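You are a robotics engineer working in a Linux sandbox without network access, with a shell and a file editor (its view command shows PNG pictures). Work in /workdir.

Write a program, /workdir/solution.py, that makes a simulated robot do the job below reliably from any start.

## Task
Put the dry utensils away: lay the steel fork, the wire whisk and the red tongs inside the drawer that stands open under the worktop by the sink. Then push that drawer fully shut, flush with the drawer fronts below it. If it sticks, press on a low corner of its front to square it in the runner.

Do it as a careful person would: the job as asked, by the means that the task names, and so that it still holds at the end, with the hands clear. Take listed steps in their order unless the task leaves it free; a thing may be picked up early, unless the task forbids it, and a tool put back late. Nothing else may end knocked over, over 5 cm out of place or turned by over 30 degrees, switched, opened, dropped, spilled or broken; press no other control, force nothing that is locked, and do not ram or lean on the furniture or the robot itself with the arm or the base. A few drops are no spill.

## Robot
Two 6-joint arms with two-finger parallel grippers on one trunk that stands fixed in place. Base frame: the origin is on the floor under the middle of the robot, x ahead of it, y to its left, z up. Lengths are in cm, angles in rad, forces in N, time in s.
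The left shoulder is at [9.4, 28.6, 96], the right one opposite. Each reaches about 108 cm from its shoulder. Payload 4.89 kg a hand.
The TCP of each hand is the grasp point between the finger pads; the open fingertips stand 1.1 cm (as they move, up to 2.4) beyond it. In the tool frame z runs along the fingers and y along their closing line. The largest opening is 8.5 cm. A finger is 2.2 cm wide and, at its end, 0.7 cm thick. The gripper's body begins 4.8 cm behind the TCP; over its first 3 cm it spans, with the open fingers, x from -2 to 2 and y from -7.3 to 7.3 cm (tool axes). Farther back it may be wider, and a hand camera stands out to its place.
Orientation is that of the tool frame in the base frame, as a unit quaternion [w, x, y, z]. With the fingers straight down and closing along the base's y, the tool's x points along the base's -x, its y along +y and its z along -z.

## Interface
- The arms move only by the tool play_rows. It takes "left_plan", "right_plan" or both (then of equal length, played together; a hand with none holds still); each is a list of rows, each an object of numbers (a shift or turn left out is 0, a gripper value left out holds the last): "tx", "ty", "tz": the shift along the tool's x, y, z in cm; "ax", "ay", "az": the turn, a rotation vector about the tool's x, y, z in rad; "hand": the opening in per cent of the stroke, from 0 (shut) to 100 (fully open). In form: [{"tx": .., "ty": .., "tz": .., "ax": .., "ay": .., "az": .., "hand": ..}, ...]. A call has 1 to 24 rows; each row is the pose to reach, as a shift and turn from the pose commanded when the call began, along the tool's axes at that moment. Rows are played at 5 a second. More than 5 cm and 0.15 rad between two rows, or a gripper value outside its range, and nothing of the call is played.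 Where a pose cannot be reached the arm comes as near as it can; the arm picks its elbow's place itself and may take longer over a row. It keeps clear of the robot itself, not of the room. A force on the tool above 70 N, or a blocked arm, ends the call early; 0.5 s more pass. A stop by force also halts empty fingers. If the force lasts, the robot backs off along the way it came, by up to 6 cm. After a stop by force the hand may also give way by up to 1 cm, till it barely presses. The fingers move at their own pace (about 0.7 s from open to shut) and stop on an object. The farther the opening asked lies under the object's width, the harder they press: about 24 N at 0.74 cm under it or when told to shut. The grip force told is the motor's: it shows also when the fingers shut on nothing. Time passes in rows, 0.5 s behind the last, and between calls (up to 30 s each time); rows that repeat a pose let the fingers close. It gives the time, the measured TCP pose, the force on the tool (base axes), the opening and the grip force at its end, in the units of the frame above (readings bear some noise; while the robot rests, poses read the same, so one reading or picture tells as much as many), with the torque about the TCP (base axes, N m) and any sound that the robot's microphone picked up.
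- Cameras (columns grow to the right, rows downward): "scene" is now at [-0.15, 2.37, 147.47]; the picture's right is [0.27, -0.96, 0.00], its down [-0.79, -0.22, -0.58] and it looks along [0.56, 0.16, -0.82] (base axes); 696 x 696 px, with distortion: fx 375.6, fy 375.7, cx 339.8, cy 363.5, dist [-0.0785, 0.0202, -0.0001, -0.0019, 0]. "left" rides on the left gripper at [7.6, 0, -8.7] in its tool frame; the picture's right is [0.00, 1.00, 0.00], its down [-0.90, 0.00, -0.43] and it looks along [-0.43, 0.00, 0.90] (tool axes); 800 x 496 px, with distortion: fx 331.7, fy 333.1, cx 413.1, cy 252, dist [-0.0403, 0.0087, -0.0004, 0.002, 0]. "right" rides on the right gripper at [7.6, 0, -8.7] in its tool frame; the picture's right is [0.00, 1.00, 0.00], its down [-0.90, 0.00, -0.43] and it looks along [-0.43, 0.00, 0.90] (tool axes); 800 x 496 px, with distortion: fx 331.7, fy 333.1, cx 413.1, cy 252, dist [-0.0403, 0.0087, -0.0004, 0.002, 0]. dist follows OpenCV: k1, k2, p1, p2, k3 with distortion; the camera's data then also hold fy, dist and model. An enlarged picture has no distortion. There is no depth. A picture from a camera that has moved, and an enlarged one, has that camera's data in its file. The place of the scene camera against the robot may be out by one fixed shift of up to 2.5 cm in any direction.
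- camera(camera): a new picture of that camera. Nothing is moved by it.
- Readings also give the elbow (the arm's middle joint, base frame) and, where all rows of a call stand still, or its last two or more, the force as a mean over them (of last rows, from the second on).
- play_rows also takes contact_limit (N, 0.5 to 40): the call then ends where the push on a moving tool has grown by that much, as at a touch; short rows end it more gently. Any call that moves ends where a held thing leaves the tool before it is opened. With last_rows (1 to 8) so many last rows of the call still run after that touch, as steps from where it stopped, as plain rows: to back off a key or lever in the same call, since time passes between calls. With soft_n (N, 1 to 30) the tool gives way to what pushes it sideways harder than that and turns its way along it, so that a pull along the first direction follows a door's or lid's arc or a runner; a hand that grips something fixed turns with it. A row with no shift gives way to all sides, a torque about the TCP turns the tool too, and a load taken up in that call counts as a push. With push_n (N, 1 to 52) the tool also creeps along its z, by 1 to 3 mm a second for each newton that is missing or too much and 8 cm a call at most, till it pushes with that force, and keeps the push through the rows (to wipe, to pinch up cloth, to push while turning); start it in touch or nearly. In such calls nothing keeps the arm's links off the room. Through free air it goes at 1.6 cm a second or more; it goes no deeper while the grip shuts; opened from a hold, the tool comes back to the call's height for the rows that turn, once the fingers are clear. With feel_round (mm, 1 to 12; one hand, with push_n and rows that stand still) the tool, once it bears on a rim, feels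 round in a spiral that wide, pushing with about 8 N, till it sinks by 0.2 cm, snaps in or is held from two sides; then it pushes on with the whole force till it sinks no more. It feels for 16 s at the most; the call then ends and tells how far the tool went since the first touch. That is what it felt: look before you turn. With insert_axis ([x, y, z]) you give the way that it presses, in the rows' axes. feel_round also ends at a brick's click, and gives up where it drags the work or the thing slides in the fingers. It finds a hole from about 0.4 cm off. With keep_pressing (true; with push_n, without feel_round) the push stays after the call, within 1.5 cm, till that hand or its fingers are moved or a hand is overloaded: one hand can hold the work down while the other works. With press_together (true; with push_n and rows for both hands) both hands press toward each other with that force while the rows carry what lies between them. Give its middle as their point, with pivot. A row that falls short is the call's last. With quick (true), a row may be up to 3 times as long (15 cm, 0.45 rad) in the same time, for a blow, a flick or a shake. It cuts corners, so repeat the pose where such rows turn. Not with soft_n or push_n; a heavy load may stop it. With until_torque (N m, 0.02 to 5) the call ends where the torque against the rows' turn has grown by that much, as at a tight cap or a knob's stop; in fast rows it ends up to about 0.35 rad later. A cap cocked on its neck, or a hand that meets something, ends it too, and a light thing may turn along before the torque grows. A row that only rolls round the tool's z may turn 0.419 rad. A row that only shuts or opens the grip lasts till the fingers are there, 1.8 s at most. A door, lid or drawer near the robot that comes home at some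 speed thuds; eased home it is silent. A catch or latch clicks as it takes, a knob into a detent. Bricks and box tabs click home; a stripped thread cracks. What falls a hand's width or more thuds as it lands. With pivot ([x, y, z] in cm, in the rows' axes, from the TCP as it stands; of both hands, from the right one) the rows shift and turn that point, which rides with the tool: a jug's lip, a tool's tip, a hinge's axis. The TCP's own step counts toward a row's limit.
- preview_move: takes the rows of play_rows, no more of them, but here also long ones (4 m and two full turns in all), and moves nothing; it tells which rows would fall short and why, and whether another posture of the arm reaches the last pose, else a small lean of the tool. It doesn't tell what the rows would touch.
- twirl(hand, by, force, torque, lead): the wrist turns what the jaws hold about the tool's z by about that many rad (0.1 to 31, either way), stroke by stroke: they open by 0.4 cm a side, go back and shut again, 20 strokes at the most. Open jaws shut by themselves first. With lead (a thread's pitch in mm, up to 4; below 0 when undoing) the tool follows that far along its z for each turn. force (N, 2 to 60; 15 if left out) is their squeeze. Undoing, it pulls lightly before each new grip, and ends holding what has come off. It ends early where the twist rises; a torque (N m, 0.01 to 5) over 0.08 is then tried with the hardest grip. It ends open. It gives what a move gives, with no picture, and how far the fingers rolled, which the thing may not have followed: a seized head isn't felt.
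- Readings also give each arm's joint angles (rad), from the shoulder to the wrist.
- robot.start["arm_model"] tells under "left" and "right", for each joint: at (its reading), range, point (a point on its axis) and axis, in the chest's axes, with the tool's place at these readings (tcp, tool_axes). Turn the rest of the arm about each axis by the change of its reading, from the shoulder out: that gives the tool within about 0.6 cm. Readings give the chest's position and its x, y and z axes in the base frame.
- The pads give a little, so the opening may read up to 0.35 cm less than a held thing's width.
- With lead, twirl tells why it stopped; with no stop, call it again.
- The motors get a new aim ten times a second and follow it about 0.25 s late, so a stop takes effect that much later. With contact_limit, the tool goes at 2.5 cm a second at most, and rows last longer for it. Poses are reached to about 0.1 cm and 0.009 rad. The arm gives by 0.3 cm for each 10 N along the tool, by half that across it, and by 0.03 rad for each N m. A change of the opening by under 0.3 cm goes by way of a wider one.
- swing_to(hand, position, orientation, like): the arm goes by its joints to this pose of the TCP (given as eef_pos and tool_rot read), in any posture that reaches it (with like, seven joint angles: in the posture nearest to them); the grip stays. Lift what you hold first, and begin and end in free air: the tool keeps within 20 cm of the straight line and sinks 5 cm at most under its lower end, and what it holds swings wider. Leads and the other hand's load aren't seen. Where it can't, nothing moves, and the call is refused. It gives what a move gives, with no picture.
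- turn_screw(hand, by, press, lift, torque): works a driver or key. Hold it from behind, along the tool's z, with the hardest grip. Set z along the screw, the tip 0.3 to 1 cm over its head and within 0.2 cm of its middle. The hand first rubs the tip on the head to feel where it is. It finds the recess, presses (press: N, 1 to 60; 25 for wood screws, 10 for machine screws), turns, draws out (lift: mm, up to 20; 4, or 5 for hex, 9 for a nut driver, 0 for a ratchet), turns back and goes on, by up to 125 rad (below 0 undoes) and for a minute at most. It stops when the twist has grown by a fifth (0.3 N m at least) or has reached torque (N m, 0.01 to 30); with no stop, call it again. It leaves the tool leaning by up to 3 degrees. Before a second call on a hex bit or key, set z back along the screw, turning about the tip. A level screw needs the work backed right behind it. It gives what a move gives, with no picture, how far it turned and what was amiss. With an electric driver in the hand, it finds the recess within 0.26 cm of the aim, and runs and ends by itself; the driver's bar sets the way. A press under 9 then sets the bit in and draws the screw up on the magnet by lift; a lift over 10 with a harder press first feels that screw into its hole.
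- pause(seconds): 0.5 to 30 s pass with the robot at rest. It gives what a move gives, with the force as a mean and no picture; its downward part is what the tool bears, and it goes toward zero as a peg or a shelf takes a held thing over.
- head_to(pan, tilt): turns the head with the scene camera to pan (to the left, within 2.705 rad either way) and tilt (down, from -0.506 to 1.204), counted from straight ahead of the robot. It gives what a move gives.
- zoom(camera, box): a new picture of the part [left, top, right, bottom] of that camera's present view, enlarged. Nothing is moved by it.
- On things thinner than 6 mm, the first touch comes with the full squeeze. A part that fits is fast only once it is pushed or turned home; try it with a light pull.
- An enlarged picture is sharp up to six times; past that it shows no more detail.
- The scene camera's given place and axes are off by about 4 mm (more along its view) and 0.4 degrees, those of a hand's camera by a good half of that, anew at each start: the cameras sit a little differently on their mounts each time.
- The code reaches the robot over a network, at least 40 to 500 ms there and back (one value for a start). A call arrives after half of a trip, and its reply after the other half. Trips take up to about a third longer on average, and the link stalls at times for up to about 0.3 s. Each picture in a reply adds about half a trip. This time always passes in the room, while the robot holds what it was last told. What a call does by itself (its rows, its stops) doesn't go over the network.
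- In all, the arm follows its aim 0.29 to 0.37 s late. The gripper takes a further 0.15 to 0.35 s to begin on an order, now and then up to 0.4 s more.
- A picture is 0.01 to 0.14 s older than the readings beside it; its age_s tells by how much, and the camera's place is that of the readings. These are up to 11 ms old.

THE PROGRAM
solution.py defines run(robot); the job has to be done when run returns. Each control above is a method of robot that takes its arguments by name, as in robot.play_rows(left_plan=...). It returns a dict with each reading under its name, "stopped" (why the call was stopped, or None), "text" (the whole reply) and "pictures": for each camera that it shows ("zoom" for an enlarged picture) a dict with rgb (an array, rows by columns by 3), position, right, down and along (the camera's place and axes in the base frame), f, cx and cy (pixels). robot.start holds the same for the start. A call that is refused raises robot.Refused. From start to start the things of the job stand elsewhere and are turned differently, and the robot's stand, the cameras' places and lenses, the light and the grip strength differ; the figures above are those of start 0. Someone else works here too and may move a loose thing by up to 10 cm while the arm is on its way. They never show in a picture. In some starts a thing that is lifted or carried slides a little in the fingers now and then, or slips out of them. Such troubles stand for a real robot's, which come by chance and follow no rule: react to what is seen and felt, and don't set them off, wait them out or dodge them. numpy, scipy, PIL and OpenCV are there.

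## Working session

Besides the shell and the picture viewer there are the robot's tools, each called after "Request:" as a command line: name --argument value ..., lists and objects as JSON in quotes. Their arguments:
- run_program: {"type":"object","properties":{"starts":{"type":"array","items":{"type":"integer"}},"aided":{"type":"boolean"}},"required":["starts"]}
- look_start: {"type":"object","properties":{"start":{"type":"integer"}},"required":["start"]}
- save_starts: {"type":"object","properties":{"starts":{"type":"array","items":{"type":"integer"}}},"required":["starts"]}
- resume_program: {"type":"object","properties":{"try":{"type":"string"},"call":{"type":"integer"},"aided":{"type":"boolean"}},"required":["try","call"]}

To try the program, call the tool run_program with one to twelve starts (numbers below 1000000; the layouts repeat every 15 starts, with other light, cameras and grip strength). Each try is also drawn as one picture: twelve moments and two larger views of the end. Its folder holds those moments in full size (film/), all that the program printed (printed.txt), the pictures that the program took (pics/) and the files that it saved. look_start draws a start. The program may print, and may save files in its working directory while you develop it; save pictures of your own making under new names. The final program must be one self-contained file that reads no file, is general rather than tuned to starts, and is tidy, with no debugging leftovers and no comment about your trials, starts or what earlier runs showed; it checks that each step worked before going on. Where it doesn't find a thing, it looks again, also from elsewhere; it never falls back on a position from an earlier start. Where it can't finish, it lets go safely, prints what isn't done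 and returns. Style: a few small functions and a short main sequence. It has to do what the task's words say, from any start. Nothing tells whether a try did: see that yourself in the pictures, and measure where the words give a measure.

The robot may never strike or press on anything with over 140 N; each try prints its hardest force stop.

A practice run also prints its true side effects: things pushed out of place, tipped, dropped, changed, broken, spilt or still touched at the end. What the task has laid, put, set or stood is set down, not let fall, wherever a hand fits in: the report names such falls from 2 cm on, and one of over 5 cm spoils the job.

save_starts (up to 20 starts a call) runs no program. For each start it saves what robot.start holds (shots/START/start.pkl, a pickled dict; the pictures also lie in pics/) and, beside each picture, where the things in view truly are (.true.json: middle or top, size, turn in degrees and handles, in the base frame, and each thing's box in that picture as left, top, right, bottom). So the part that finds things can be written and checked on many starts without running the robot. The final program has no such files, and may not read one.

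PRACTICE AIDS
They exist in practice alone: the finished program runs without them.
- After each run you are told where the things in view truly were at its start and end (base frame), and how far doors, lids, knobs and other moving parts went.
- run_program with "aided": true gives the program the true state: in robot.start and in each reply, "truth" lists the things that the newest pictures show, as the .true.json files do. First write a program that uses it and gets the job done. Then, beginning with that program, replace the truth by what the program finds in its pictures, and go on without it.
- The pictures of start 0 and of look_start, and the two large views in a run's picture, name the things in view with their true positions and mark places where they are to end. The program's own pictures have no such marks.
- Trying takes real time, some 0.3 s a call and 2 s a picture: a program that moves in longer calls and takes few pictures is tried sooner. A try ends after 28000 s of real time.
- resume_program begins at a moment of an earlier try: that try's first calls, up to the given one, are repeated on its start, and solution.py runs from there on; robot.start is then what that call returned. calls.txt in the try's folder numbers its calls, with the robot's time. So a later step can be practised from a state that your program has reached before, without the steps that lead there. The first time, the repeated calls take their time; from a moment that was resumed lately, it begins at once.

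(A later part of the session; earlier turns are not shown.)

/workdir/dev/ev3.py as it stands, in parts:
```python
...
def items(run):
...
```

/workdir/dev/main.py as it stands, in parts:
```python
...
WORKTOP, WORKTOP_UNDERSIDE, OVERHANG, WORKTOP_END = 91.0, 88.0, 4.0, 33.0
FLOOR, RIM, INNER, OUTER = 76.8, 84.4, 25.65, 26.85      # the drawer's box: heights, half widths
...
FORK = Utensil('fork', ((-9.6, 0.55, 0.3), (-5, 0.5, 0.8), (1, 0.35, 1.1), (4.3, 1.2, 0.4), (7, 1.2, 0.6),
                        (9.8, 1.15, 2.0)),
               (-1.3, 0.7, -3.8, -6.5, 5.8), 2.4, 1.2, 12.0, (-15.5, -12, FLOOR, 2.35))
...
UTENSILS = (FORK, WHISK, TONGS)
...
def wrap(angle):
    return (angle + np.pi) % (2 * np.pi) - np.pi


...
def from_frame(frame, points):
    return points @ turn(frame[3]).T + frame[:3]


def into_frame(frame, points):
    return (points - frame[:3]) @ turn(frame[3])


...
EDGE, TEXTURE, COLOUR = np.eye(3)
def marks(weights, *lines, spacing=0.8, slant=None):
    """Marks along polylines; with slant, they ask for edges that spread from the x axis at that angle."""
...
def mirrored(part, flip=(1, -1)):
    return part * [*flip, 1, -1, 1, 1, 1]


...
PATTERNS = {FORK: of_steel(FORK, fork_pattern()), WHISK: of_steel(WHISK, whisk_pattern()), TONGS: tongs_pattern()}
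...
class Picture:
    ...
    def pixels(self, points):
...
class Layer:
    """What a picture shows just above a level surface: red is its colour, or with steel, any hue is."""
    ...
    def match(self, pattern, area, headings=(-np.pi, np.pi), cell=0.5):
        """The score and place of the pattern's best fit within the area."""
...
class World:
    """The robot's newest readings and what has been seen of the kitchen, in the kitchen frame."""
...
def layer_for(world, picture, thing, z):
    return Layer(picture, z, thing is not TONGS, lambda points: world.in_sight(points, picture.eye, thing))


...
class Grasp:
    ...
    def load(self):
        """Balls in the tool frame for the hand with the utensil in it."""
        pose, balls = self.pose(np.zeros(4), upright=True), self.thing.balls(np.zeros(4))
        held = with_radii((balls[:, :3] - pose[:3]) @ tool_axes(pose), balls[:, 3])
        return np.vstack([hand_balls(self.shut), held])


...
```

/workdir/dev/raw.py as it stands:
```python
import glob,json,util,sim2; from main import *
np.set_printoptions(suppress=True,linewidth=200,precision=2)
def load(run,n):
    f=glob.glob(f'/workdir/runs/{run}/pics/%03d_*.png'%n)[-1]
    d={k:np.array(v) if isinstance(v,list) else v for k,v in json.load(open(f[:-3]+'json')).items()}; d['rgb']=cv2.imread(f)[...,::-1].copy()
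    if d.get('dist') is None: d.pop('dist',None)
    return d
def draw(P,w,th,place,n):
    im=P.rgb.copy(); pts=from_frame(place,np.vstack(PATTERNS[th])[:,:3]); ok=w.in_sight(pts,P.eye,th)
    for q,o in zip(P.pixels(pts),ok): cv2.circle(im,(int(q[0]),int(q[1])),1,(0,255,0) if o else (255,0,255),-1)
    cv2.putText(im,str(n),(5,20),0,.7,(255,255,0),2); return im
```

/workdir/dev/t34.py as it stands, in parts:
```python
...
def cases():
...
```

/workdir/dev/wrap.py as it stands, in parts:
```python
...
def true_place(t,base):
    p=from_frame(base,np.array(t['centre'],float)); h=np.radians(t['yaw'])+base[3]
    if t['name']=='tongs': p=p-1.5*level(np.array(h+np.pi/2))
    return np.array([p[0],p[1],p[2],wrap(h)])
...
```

View /tmp/o.png

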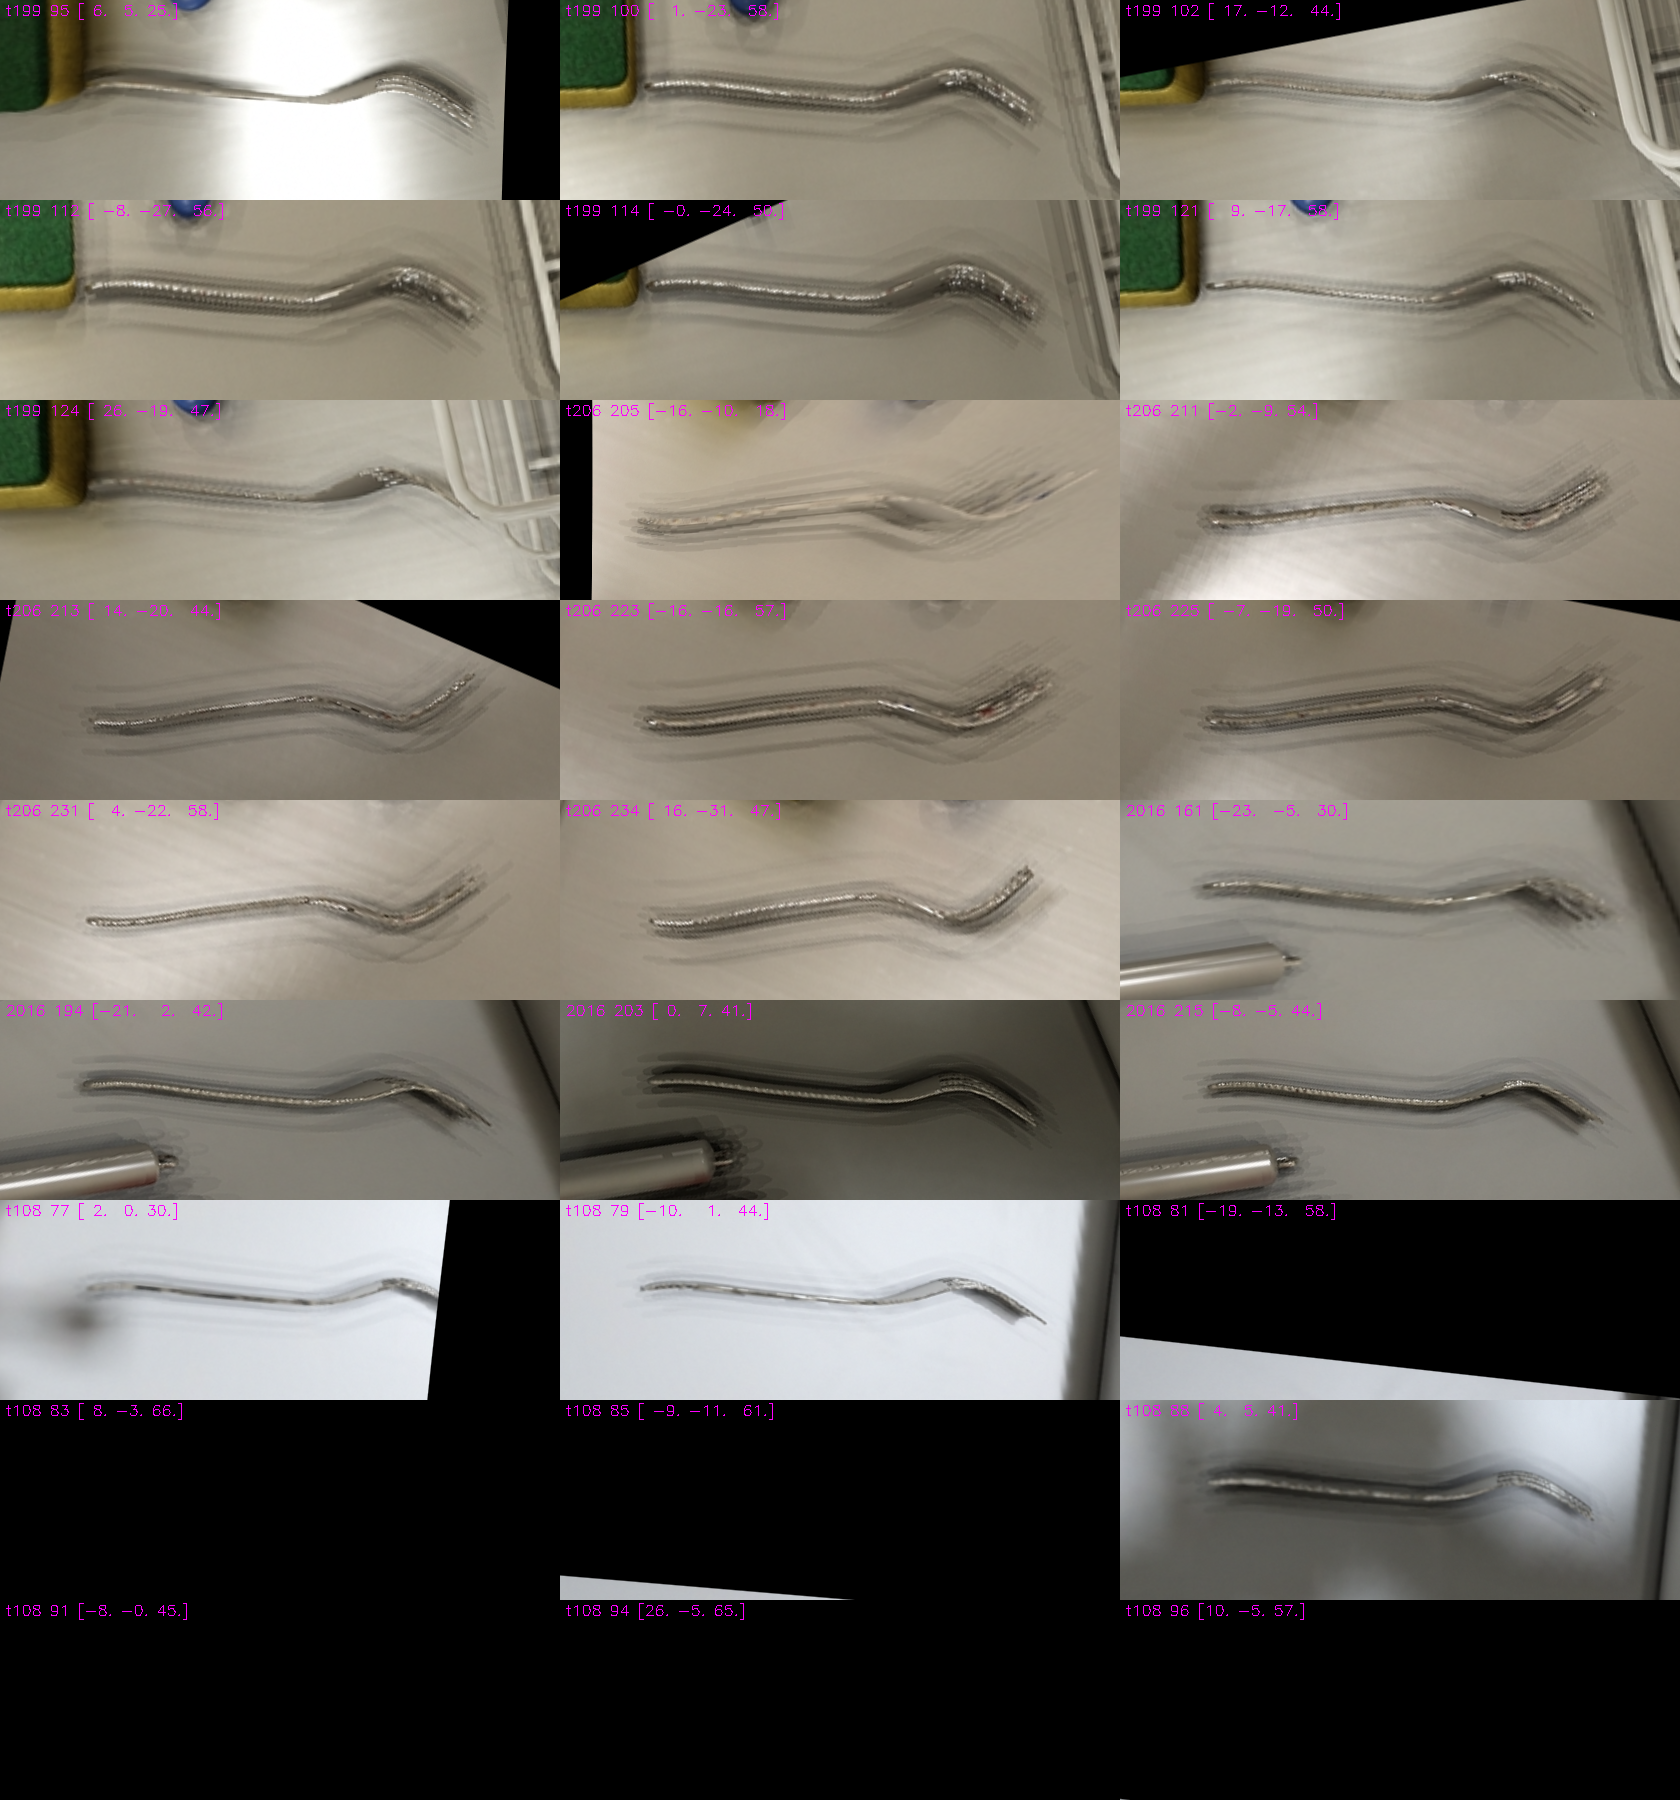

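```bash
cd /workdir/dev; cat ev3.py; cat t21.py; cat t9.py; cat t32.py; cat t20.py
```

```text
"""survey pictures of logged runs: score at the true place against the best score elsewhere"""
import sys,pickle,glob,os,importlib; import look,sim2,numpy as np,cv2
from multiprocessing import Pool
cv2.setNumThreads(1)
np.set_printoptions(suppress=True,linewidth=200,precision=2)
M=importlib.import_module(sys.argv[1]); globals().update({k:v for k,v in vars(M).items() if not k.startswith('__')})
def items(run):
    out=[]
    for d in look.load(run)[2:]:
        if 'dist' in d['data'] and np.any(d['data']['dist']): continue
        if d['face'] is None or d['rack'] is None: continue
        P=Picture(d['data'],d['base'],d['pose'][:3]+hand_outlines(d['opening'])@tool_axes(d['pose']).T); H,W=P.clear.shape; best=None
        for a in [(-INNER,INNER,d['face']+3,3,FLOOR),(-18,30,-2,26,WORKTOP),(-54,-4,-2,38,WORKTOP),(-38,14,-2,30,WORKTOP)]:
            px=P.pixels(np.array([[x,y,a[4]] for x in a[:2] for y in a[2:4]],float)); e=abs((px.min(0)+px.max(0))/2-[W/2,H/2]).sum()+min(abs(np.ptp(px,axis=0)/[W,H]-.9))*300
            if best is None or e<best[0]: best=(e,a)
        a=best[1]; w=World.__new__(World); w.base,w.face,w.rack=d['base'],d['face'],d['rack']
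        w.places={t:sim2.true_place(d['truth'][t.name],w.base) for t in UTENSILS if t.name in d['truth']}
        for th in UTENSILS:
            L=layer_for(w,P,th,a[4]); s,q=L.match(PATTERNS[th],a); pl=w.places.get(th); ok=False; ts=None; piled=False
            if pl is not None and pl[2]==a[4]:
                e=into_frame(pl,q[:3]); ok=abs(e[0])<3 and abs(e[1])<1.5 and abs(wrap(q[3]-pl[3]))<.25
                ends=from_frame(pl,th.line([th.profile[0][0],th.profile[-1][0]],0)); px=P.pixels(ends)
                if (px>0).all() and (px<[W,H]).all() and a[0]<pl[0]<a[1] and a[2]<pl[1]<a[3]:
                    ts=s if ok else L.match(PATTERNS[th],(pl[0]-1.5,pl[0]+1.6,pl[1]-1.5,pl[1]+1.6),(pl[3]-.12,pl[3]+.13))[0]
                piled=any(gap_to_balls(th.balls(pl),o.balls(p))<0 for o,p in w.places.items() if o is not th)
                near=np.linalg.norm(e[:2])<6 and abs(wrap(q[3]-pl[3]))<.3
            else: near=False
            out.append(dict(run=run,n=d['n'],th=th.name,ts=ts,bad=None if ok or near else s,q=q,piled=piled,z=a[4]))
    return out
if __name__=='__main__':
    runs=[os.path.basename(os.path.dirname(f)) for g in sys.argv[2:] for f in sorted(glob.glob('/workdir/runs/'+g+'/data.pkl'))]
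    with Pool(2) as p: R=sum(p.map(items,runs,chunksize=1),[])
    pickle.dump(R,open('R3_%s.pkl'%sys.argv[1],'wb'))
    for th in ("fork","whisk","tongs"):
        q=[r for r in R if r['th']==th]
        t=[r['ts'] for r in q if r['ts'] and not r['piled']]; b=sorted([r for r in q if r['bad']],key=lambda r:-r['bad'])
        print(th,'true',len(t),np.percentile(t,[0,5,25,50]),'bad',len(b),np.percentile([r['bad'] for r in b],[50,90,100]))
        print('  piled',' '.join('%s:%d %.2f'%(r['run'][-3:],r['n'],r['ts']) for r in q if r['ts'] and r['piled']))
        print('  worst',' '.join('%s:%d %.2f %s'%(r['run'][:3]+r['run'][-3:],r['n'],r['bad'],(r['q'][[0,1,3]]*[1,1,57.3]).round().astype(int)) for r in b[:6]))
import pickle,numpy as np,sys
np.set_printoptions(suppress=True,linewidth=200,precision=2)
R=pickle.load(open('R3_%s.pkl'%sys.argv[1],'rb'))
for th in ('fork','whisk','tongs'):
    for z in (91,76.8):
        q=[r for r in R if r['th']==th and r['z']==z]
        t=sorted([r for r in q if r['ts']],key=lambda r:r['ts']); b=sorted([r for r in q if r['bad']],key=lambda r:-r['bad'])
        print(th,z,'true',len(t),' '.join('%s:%d %.2f'%(r['run'][:3]+r['run'][-3:],r['n'],r['ts']) for r in t[:5]),'| bad',len(b),' '.join('%s:%d %.2f %s'%(r['run'][:3]+r['run'][-3:],r['n'],r['bad'],(r['q'][[0,1,3]]*[1,1,57.3]).round().astype(int)) for r in b[:4]))
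from sim2 import *
from multiprocessing import Pool
def one(i):
    w=world(i); out='%2d '%i
    for th in UTENSILS:
        t=time.time()
        try:
            g,goal=plan_grasp(w,th,[]); p=g.pose(g.place); room,route=plan_carry(g,p,g.pose(goal,upright=True))
            out+='| %s %4.1f f%.0f p%3.0f r%3.0f o%.1f -> %s turn %4.0f h%2.0f %.1fs '%(g.arm.side[0],g.grip,g.flip,np.degrees(g.pitch),np.degrees(g.roll),g.opening,(goal[[0,1,3]]*[1,1,57.3]).round().astype(int),np.degrees(route[-1][5]-route[0][5]),route[0][2]-p[2],time.time()-t)
            w.places[th]=goal
        except Trouble as e: out+='| NONE '
    return out
with Pool(2) as p: print('\n'.join(p.map(one,range(15))))
from raw import *
w=sim2.world(2); T0=w.places[TONGS].copy(); print('true start',T0,w.places[FORK])
for n in (11,15,18,36,38,41,44,53,56):
    P=Picture(load('028_start2012',n),w.base); out=[]
    for th in (TONGS,FORK):
        s,p=layer_for(w,P,th,91).match(PATTERNS[th],(-50,-10,0,30)); out.append('%s %.2f %s'%(th.name,s,p*[1,1,1,57.3]))
        if th is FORK and n==41: F=p
    print(n,*out)
w.places[FORK]=F
g,goal=plan_grasp(w,FORK,[]); print(g.arm.side,g.grip,g.flip,g.pitch,g.roll,g.opening)
# a utensil shifted by up to 10 cm: is there a plan?
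from sim2 import *
from multiprocessing import Pool
GOAL={FORK:[-14,-12,FLOOR,2.356],WHISK:[8,-14,FLOOR,0]}
def one(k):
    r=np.random.default_rng(k); i=k%15; w=world(i); n=(k//15)%3; th=UTENSILS[n]
    for o in UTENSILS[:n]: w.places[o]=np.array(GOAL[o])
    p0=w.places[th].copy()
    for _ in range(100):
        p=p0+[*(r.uniform(4,10)*level(np.array(r.uniform(0,6.3))))[:2],0,0]; b=th.balls(p)
        if p[1]>2.5 and b[:,1].min()>-2 and gap_to_boxes(b,[[-RACK_X,RACK_X,-RACK_Y,RACK_Y,0,13]],w.rack)>.3 and b[:,0].max()<31 and b[:,0].min()>-47 and gap_to_boxes(b,[[-41,-32,31,42,0,99]])>.3 and all(gap_to_balls(b,o.balls(q))>.3 for o,q in w.places.items() if o is not th): break
    w.places[th]=p; t=time.time()
    try: g,goal=plan_grasp(w,th,[]); bad=g.awkwardness([])
    except Trouble: return '%d %s %s NONE %.0fs'%(i,th.name,(p[[0,1,3]]*[1,1,57.3]).round(),time.time()-t)
    if bad>4: return '%d %s %s %s %.1f p%.0f r%.0f %.0fs'%(i,th.name,(p[[0,1,3]]*[1,1,57.3]).round(),g.arm.side,g.grip,g.pitch*57.3,g.roll*57.3,time.time()-t)
with Pool(2) as p: print('\n'.join(x for x in p.map(one,range(180),chunksize=1) if x))
```

```bash
cd /workdir/dev; export OMP_NUM_THREADS=1 OPENBLAS_NUM_THREADS=1; cat > t35.py <<'E'
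import t34,sys,pickle,glob,os,look,sim2; from main import *
from multiprocessing import Pool
cv2.setNumThreads(1)
np.set_printoptions(suppress=True,linewidth=200,precision=2)
def edge(w=1.15,bare=.35,aside=1.6,end=.5):
    spine = np.array([(-9.4, 0.9, 0.6), (-4, 0.45, 0.6), (2, -0.05, 0.8), (5.4, 0.95, 1.2), (6.4, .85, 1.2),(9.6, -1, 1.2)])
    parts=[]
    for a,b in ((0,1),(1,2),(2,3),(4,5)):
        s=spine[[a,b]]
        parts.append(np.vstack([marks(w*EDGE,s,spacing=.5),marks(-bare*TEXTURE,s+(0,aside,0),s-(0,aside,0),spacing=1.2),marks(-COLOUR,s)]))
    parts[0]=np.vstack([parts[0],marks(-end*EDGE,[(-12,1.1,.6),(-10.2,.95,.6)])])
    parts[3]=np.vstack([parts[3],marks(-end*EDGE,[(10.6,-1.6,1.2),(12.4,-2.6,1.2)])])
    return parts
def both(p): return [p,[mirrored(x) for x in p]]
V={'a':both(edge()),'b':both(edge(1.3,.6,1.7,.6)),'c':both(edge(1.15,.35,2.0,.5))}
def false(run):
    out=[]
    for d in look.load(run)[2:]:
        if 'dist' in d['data'] and np.any(d['data']['dist']): continue
        if d['face'] is None or d['rack'] is None: continue
        P=look.pic(d); H,W=P.clear.shape; best=None
        for a in [(-INNER,INNER,d['face']+3,3,FLOOR),(-18,30,-2,26,WORKTOP),(-54,-4,-2,38,WORKTOP),(-38,14,-2,30,WORKTOP)]:
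            px=P.pixels(np.array([[x,y,a[4]] for x in a[:2] for y in a[2:4]],float)); e=abs((px.min(0)+px.max(0))/2-[W/2,H/2]).sum()+min(abs(np.ptp(px,axis=0)/[W,H]-.9))*300
            if best is None or e<best[0]: best=(e,a)
        a=best[1]; w=World.__new__(World); w.base,w.face,w.rack=d['base'],d['face'],d['rack']
        w.places={t:sim2.true_place(d['truth'][t.name],w.base) for t in UTENSILS if t.name in d['truth']}
        L=layer_for(w,P,FORK,a[4]); r=dict(run=run,n=d['n'],z=a[4],normal=L.match(PATTERNS[FORK] if not isinstance(PATTERNS[FORK][0],list) else PATTERNS[FORK][0],a)[0])
        for k,ps in V.items():
            s,q=max((L.match(p,a) for p in ps),key=lambda f:f[0]); pl=w.places.get(FORK)
            r[k]=(s,q,pl is not None and pl[2]==a[4] and np.linalg.norm(pl[:2]-q[:2])<4)
        out.append(r)
    return out
if __name__=='__main__':
    for run,n,b,pl,P in t34.cases():
        q=P.pixels(from_frame(pl,np.array([[-10,0,1],[10,0,1.]])))
        if not ((q>0).all() and (q<P.rgb.shape[1::-1]).all()): continue
        L=Layer(P,pl[2],True); a=(pl[0]-6,pl[0]+6,pl[1]-6,pl[1]+6); o=''
        for k,ps in V.items():
            s,p=max((L.match(x,a) for x in ps),key=lambda f:f[0]); o+=' | %.2f %s %.0f'%(s,into_frame(pl,p[:3])[:2].round(1),np.degrees(wrap(p[3]-pl[3])))
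        print(run[-4:],n,o)
    runs=[os.path.basename(os.path.dirname(f)) for g in sys.argv[1:] for f in sorted(glob.glob('/workdir/runs/'+g+'/data.pkl'))]
    with Pool(2) as p: R=sum(p.map(false,runs,chunksize=1),[])
    pickle.dump(R,open('R35.pkl','wb'))
    for k in V:
        b=sorted([r for r in R if not r[k][2]],key=lambda r:-r[k][0]); t=[r for r in R if r[k][2]]
        print(k,len(b),np.percentile([r[k][0] for r in b],[50,90,99]),' '.join('%s:%d %.2f %s'%(r['run'][:3]+r['run'][-3:],r['n'],r[k][0],(r[k][1]*[1,1,1,57.3]).round().astype(int)) for r in b[:6]))
        print('  on the flat fork',len(t),np.percentile([r[k][0] for r in t],[50,90,100]),'beats normal',sum(r[k][0]>r['normal'] for r in t))
E
time python t35.py '022*'
```

```text
t199 95  | 0.94 [-0.2  0.2] 4 | 0.99 [-0.   0.2] 4 | 0.95 [-0.3  0.2] 3
t199 100  | 0.88 [-0.2  0. ] -3 | 0.95 [0.3 0.2] -0 | 0.96 [ 0.1 -0.6] -1
t199 102  | 0.90 [-0.1 -0. ] -2 | 0.96 [-0.2 -0. ] -1 | 0.94 [-0.1 -0. ] -2
t199 112  | 0.86 [0.3 0.3] -3 | 0.91 [0.2 0.3] -3 | 0.89 [0.2 0.1] -2
t199 114  | 0.82 [ 0.2 -0.5] -2 | 0.84 [ 0.2 -0.5] -2 | 0.85 [ 0.1 -0.5] -2
t199 121  | 0.84 [0.5 0.3] 0 | 0.90 [0.5 0.3] 0 | 0.87 [0.5 0. ] -1
t199 124  | 0.86 [ 0.4 -0.1] 1 | 0.95 [ 0.5 -0.1] 1 | 0.89 [ 0.5 -0.1] 1
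t206 205  | 0.82 [ 0.9 -0.2] 2 | 0.89 [ 0.8 -0.2] 2 | 0.85 [ 0.8 -0.2] 2
t206 211  | 0.81 [0.3 0. ] 0 | 0.90 [0.4 0.1] 1 | 0.84 [0.5 0.1] 1
t206 213  | 0.85 [ 0.1 -0.6] 1 | 0.96 [ 0.2 -0.6] 0 | 0.91 [ 0.2 -0.6] 0
t206 223  | 0.89 [ 0.4 -0.4] -1 | 0.94 [ 0.4 -0.5] -0 | 0.98 [ 0.3 -0.8] 0
t206 225  | 0.90 [ 0.2 -0.6] -0 | 1.01 [ 0.1 -0.6] -0 | 0.95 [ 0.4 -0.7] -0
t206 231  | 0.87 [-0.  -0.4] -2 | 0.96 [-0.1 -0.5] -2 | 0.93 [ 0.  -0.6] -2
t206 234  | 0.83 [-0.1 -0.6] 1 | 0.89 [-0.1 -0.6] 1 | 0.92 [-0.1 -0.6] 1
2016 161  | 0.78 [ 0.7 -0.2] 2 | 0.83 [ 0.5 -0.2] 2 | 0.80 [ 0.5 -0.3] 2
2016 194  | 0.99 [ 0.8 -0.4] 1 | 1.04 [ 0.8 -0.4] 1 | 1.01 [ 0.8 -0.4] 1
2016 203  | 1.01 [ 0.2 -0.1] -1 | 1.05 [0.  0.2] -1 | 1.03 [ 0.2 -0. ] -1
2016 215  | 1.01 [ 0.5 -0.3] 1 | 1.05 [ 0.4 -0.3] 0 | 1.04 [ 0.5 -0.3] 1
t108 79  | 0.97 [ 0.3 -0.2] 0 | 1.05 [-0.1 -0.2] 1 | 0.97 [ 0.2 -0.2] 0
t108 88  | 0.95 [-0.5  0. ] 1 | 1.02 [-0.6  0.1] 1 | 0.97 [-0.6  0. ] 1
t108 99  | 0.95 [-0.2  0.4] 0 | 1.03 [-0.2  0.4] 0 | 0.96 [-0.2  0.4] 1
t108 127  | 0.47 [2.2 0.1] -6 | 0.50 [2.2 0.1] -6 | 0.47 [2.2 0.1] -6
t108 130  | 0.56 [ 6.9 -0.1] 175 | 0.60 [ 6.9 -0.1] 175 | 0.57 [ 7.  -0.1] 175
t108 134  | 0.44 [4.4 3.7] -11 | 0.49 [4.4 3.7] -11 | 0.43 [4.5 3.7] -11
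t108 153  | 0.84 [-0.6 -0. ] 6 | 0.89 [-0.  -0.2] 5 | 0.87 [-0.4  0. ] 4
t108 163  | 0.75 [-1.   0.5] 1 | 0.76 [0.9 0.1] -0 | 0.77 [-0.9  0.5] 1
t108 172  | 0.96 [ 0.5 -0.3] 1 | 1.03 [ 0.3 -0.3] 1 | 0.97 [ 0.5 -0.3] 1
a 44 [0.69 0.88 0.9 ] 022147:12 0.90 [-46  18  91 -90] 022149:13 0.89 [-50  23  91 -90] 022150:12 0.88 [-47  18  91 -90] 022135:29 0.88 [-47  18  91 -91] 022147:23 0.88 [-46  17  91 -91] 022135:12 0.87 [-47  18  91 -91]
  on the flat fork 10 [0.82 0.87 0.9 ] beats normal 2
b 46 [0.79 0.93 0.96] 022147:12 0.96 [-46  17  91 -91] 022149:13 0.95 [-50  23  91 -90] 022147:23 0.95 [-47  17  91 -91] 022135:12 0.93 [-47  18  91 -91] 022150:12 0.93 [-47  18  91 -91] 022135:29 0.93 [-47  18  91 -91]
  on the flat fork 8 [0.86 0.91 0.94] beats normal 3
c 43 [0.69 0.88 0.91] 022147:12 0.92 [-46  17  91 -91] 022164:13 0.90 [-46  19  91 -91] 022135:12 0.88 [-47  18  91 -91] 022147:23 0.88 [-46  17  91 -91] 022150:12 0.88 [-47  18  91 -90] 022154:30 0.88 [-46  19  91 -91]
  on the flat fork 11 [0.87 0.9  0.91] beats normal 4
real	1m26.832s
user	2m30.654s
sys	0m0.641s
```

```bash
cd /workdir/dev; export OMP_NUM_THREADS=1 OPENBLAS_NUM_THREADS=1; python - <<'E'
s=open('t35.py').read()
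a=s.index('def edge'); b=s.index('def false')
s=s[:a]+'''def edge(w=1.15,bare=.35,aside=1.8,end=.5,wn=2.4,wt=1.6,sl=np.pi/4):
    spine = np.array([(-9.4, 0.9, 0.6), (-4, 0.45, 0.6), (2, -0.05, 0.8), (5.4, 0.95, 1.2), (6.4, .85, 1.2),(9.6, -1, 1.2)])
    parts=[]
    for a,b,ww,d in ((0,1,w,None),(1,2,w,None),(2,3,wn,sl),(4,5,wt,-sl*1.15)):
        s=spine[[a,b]]; m=marks(ww*EDGE,s,spacing=.5)
        if d is not None: m[:,3]=d
        parts.append(np.vstack([m,marks(-bare*TEXTURE,s+(0,aside,0),s-(0,aside,0),spacing=1.2),marks(-COLOUR,s)]))
    parts[0]=np.vstack([parts[0],marks(-end*EDGE,[(-12,1.1,.6),(-10.2,.95,.6)])])
    parts[3]=np.vstack([parts[3],marks(-end*EDGE,[(10.6,-1.6,1.2),(12.4,-2.6,1.2)])])
    return parts
def both(p): return [p,[mirrored(x) for x in p]]
V={'a':both(edge()),'b':both(edge(wn=2.0,wt=1.4,w=1.1)),'c':both(edge(wn=2.8,wt=1.8,sl=.9,bare=.45))}
'''+s[b:]
open('t35.py','w').write(s)
E
time python t35.py '022*' '024*'
```

```text
t199 95  | 1.02 [-0.2  0.2] 3 | 0.98 [-0.3  0.2] 3 | 1.01 [-0.3  0.2] 3
t199 100  | 0.99 [0.5 0.7] 1 | 0.90 [0.4 0.6] 1 | 0.91 [0.4 0.5] 1
t199 102  | 0.86 [0.2 0.2] -1 | 0.78 [0.1 0.2] -1 | 0.74 [0.4 0.7] -0
t199 112  | 0.90 [0.4 0.1] 0 | 0.90 [0.3 0.2] -3 | 0.89 [0.3 0.2] -3
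t199 114  | 0.85 [-0.1  0.3] -1 | 0.77 [ 0.1 -0.3] -1 | 0.78 [-0.1  0.3] -1
t199 121  | 0.92 [0.5 0.6] 1 | 0.83 [0.4 0.5] 1 | 0.81 [0.3 0.6] -1
t199 124  | 0.91 [0.5 0.3] 1 | 0.83 [0.4 0.4] 0 | 0.85 [0.5 0.5] -0
t206 205  | 0.85 [ 0.5 -0.2] 1 | 0.79 [ 0.6 -0.2] 2 | 0.76 [ 0.7 -0.2] 1
t206 211  | 0.84 [ 0.5 -0.1] -1 | 0.76 [ 0.5 -0.1] -1 | 0.79 [ 0.9 -0.1] -3
t206 213  | 0.95 [ 0.3 -0.7] -0 | 0.86 [ 0.3 -0.7] -0 | 0.82 [ 0.3 -0.7] -0
t206 223  | 0.93 [ 0.5 -0.6] -0 | 0.84 [ 0.4 -0.6] -0 | 0.77 [ 0.4 -0.6] 0
t206 225  | 0.98 [ 0.2 -0.6] -0 | 0.89 [ 0.2 -0.6] -0 | 0.85 [ 0.1 -0.6] -0
t206 231  | 0.95 [ 0.1 -0.5] -2 | 0.86 [-0.  -0.6] -2 | 0.84 [-0.  -0.5] -2
t206 234  | 0.94 [ 0.1 -0.6] 1 | 0.85 [ 0.1 -0.6] 1 | 0.85 [ 0.3 -0.1] 0
2016 161  | 0.83 [ 1.2 -0.2] 3 | 0.74 [ 1.2 -0.2] 3 | 0.69 [ 1.2 -0.3] 3
2016 194  | 0.95 [ 0.9 -0.4] 1 | 0.86 [ 0.9 -0.4] 1 | 0.74 [ 0.9 -0.4] 1
2016 203  | 1.00 [0.2 0.4] 1 | 0.91 [0.1 0.4] 1 | 0.86 [0.3 0.5] 0
2016 215  | 0.99 [ 0.3 -0.2] 1 | 0.91 [ 0.4 -0.3] 1 | 0.84 [ 0.3 -0.2] 1
t108 79  | 0.97 [-0. -0.] 2 | 0.92 [0.1 0. ] 2 | 0.93 [0.1 0.1] 1
t108 88  | 0.98 [-0.2  0.3] 1 | 0.92 [-0.   0.5] -1 | 0.90 [0.4 0.4] 0
t108 99  | 0.99 [-0.1  0.3] 0 | 0.96 [-0.2  0.4] -1 | 0.97 [-0.2  0.4] -1
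t108 127  | 0.73 [5.5 0.7] 5 | 0.65 [5.4 0.7] 4 | 0.80 [5.7 0.4] 1
t108 130  | 0.68 [5.9 0.4] -4 | 0.63 [5.8 0.4] -4 | 0.75 [5.9 0.4] -5
t108 134  | 0.30 [7.2 2.6] -9 | 0.28 [7.2 2.6] -9 | 0.28 [4.  2.9] 178
t108 153  | 0.78 [-0.4  0.1] 4 | 0.73 [-0.5  0.1] 4 | 0.68 [-0.2 -0. ] 4
t108 163  | 0.78 [0.8 0.2] -1 | 0.71 [0.8 0.2] -1 | 0.70 [0.7 0.2] -1
t108 172  | 0.96 [ 0.5 -0.3] 1 | 0.90 [ 0.5 -0.3] 1 | 0.85 [ 0.7 -0.3] 1
a 64 [0.55 0.76 0.82] 024166:13 0.82 [-47  17  91 -93] 022147:12 0.82 [-46  13  91 -90] 022137:13 0.80 [-39  20  91 163] 022137:28 0.79 [ -38   21   91 -163] 024168:12 0.77 [ -29   37   91 -100] 022148:86 0.76 [ -24   38   91 -103]
  on the flat fork 35 [0.79 0.91 0.96] beats normal 15
b 66 [0.49 0.69 0.74] 024166:13 0.74 [-47  17  91 -93] 022147:23 0.74 [-46  13  91 -91] 022147:12 0.74 [-46  13  91 -90] 022137:13 0.72 [-39  20  91 163] 022137:28 0.71 [-39  20  91 163] 022148:86 0.71 [ -24   38   91 -103]
  on the flat fork 33 [0.71 0.84 0.9 ] beats normal 10
c 80 [0.6  0.76 0.83] 022137:28 0.83 [-39  20  91 163] 022147:23 0.83 [-46  13  91 -92] 022147:12 0.82 [-46  13  91 -90] 024167:15 0.79 [-44  13  91 175] 022150:12 0.79 [ -39    1   91 -152] 022137:13 0.78 [-39  20  91 164]
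  on the flat fork 19 [0.73 0.87 0.93] beats normal 10
real	2m50.991s
user	5m19.686s
sys	0m0.592s
```

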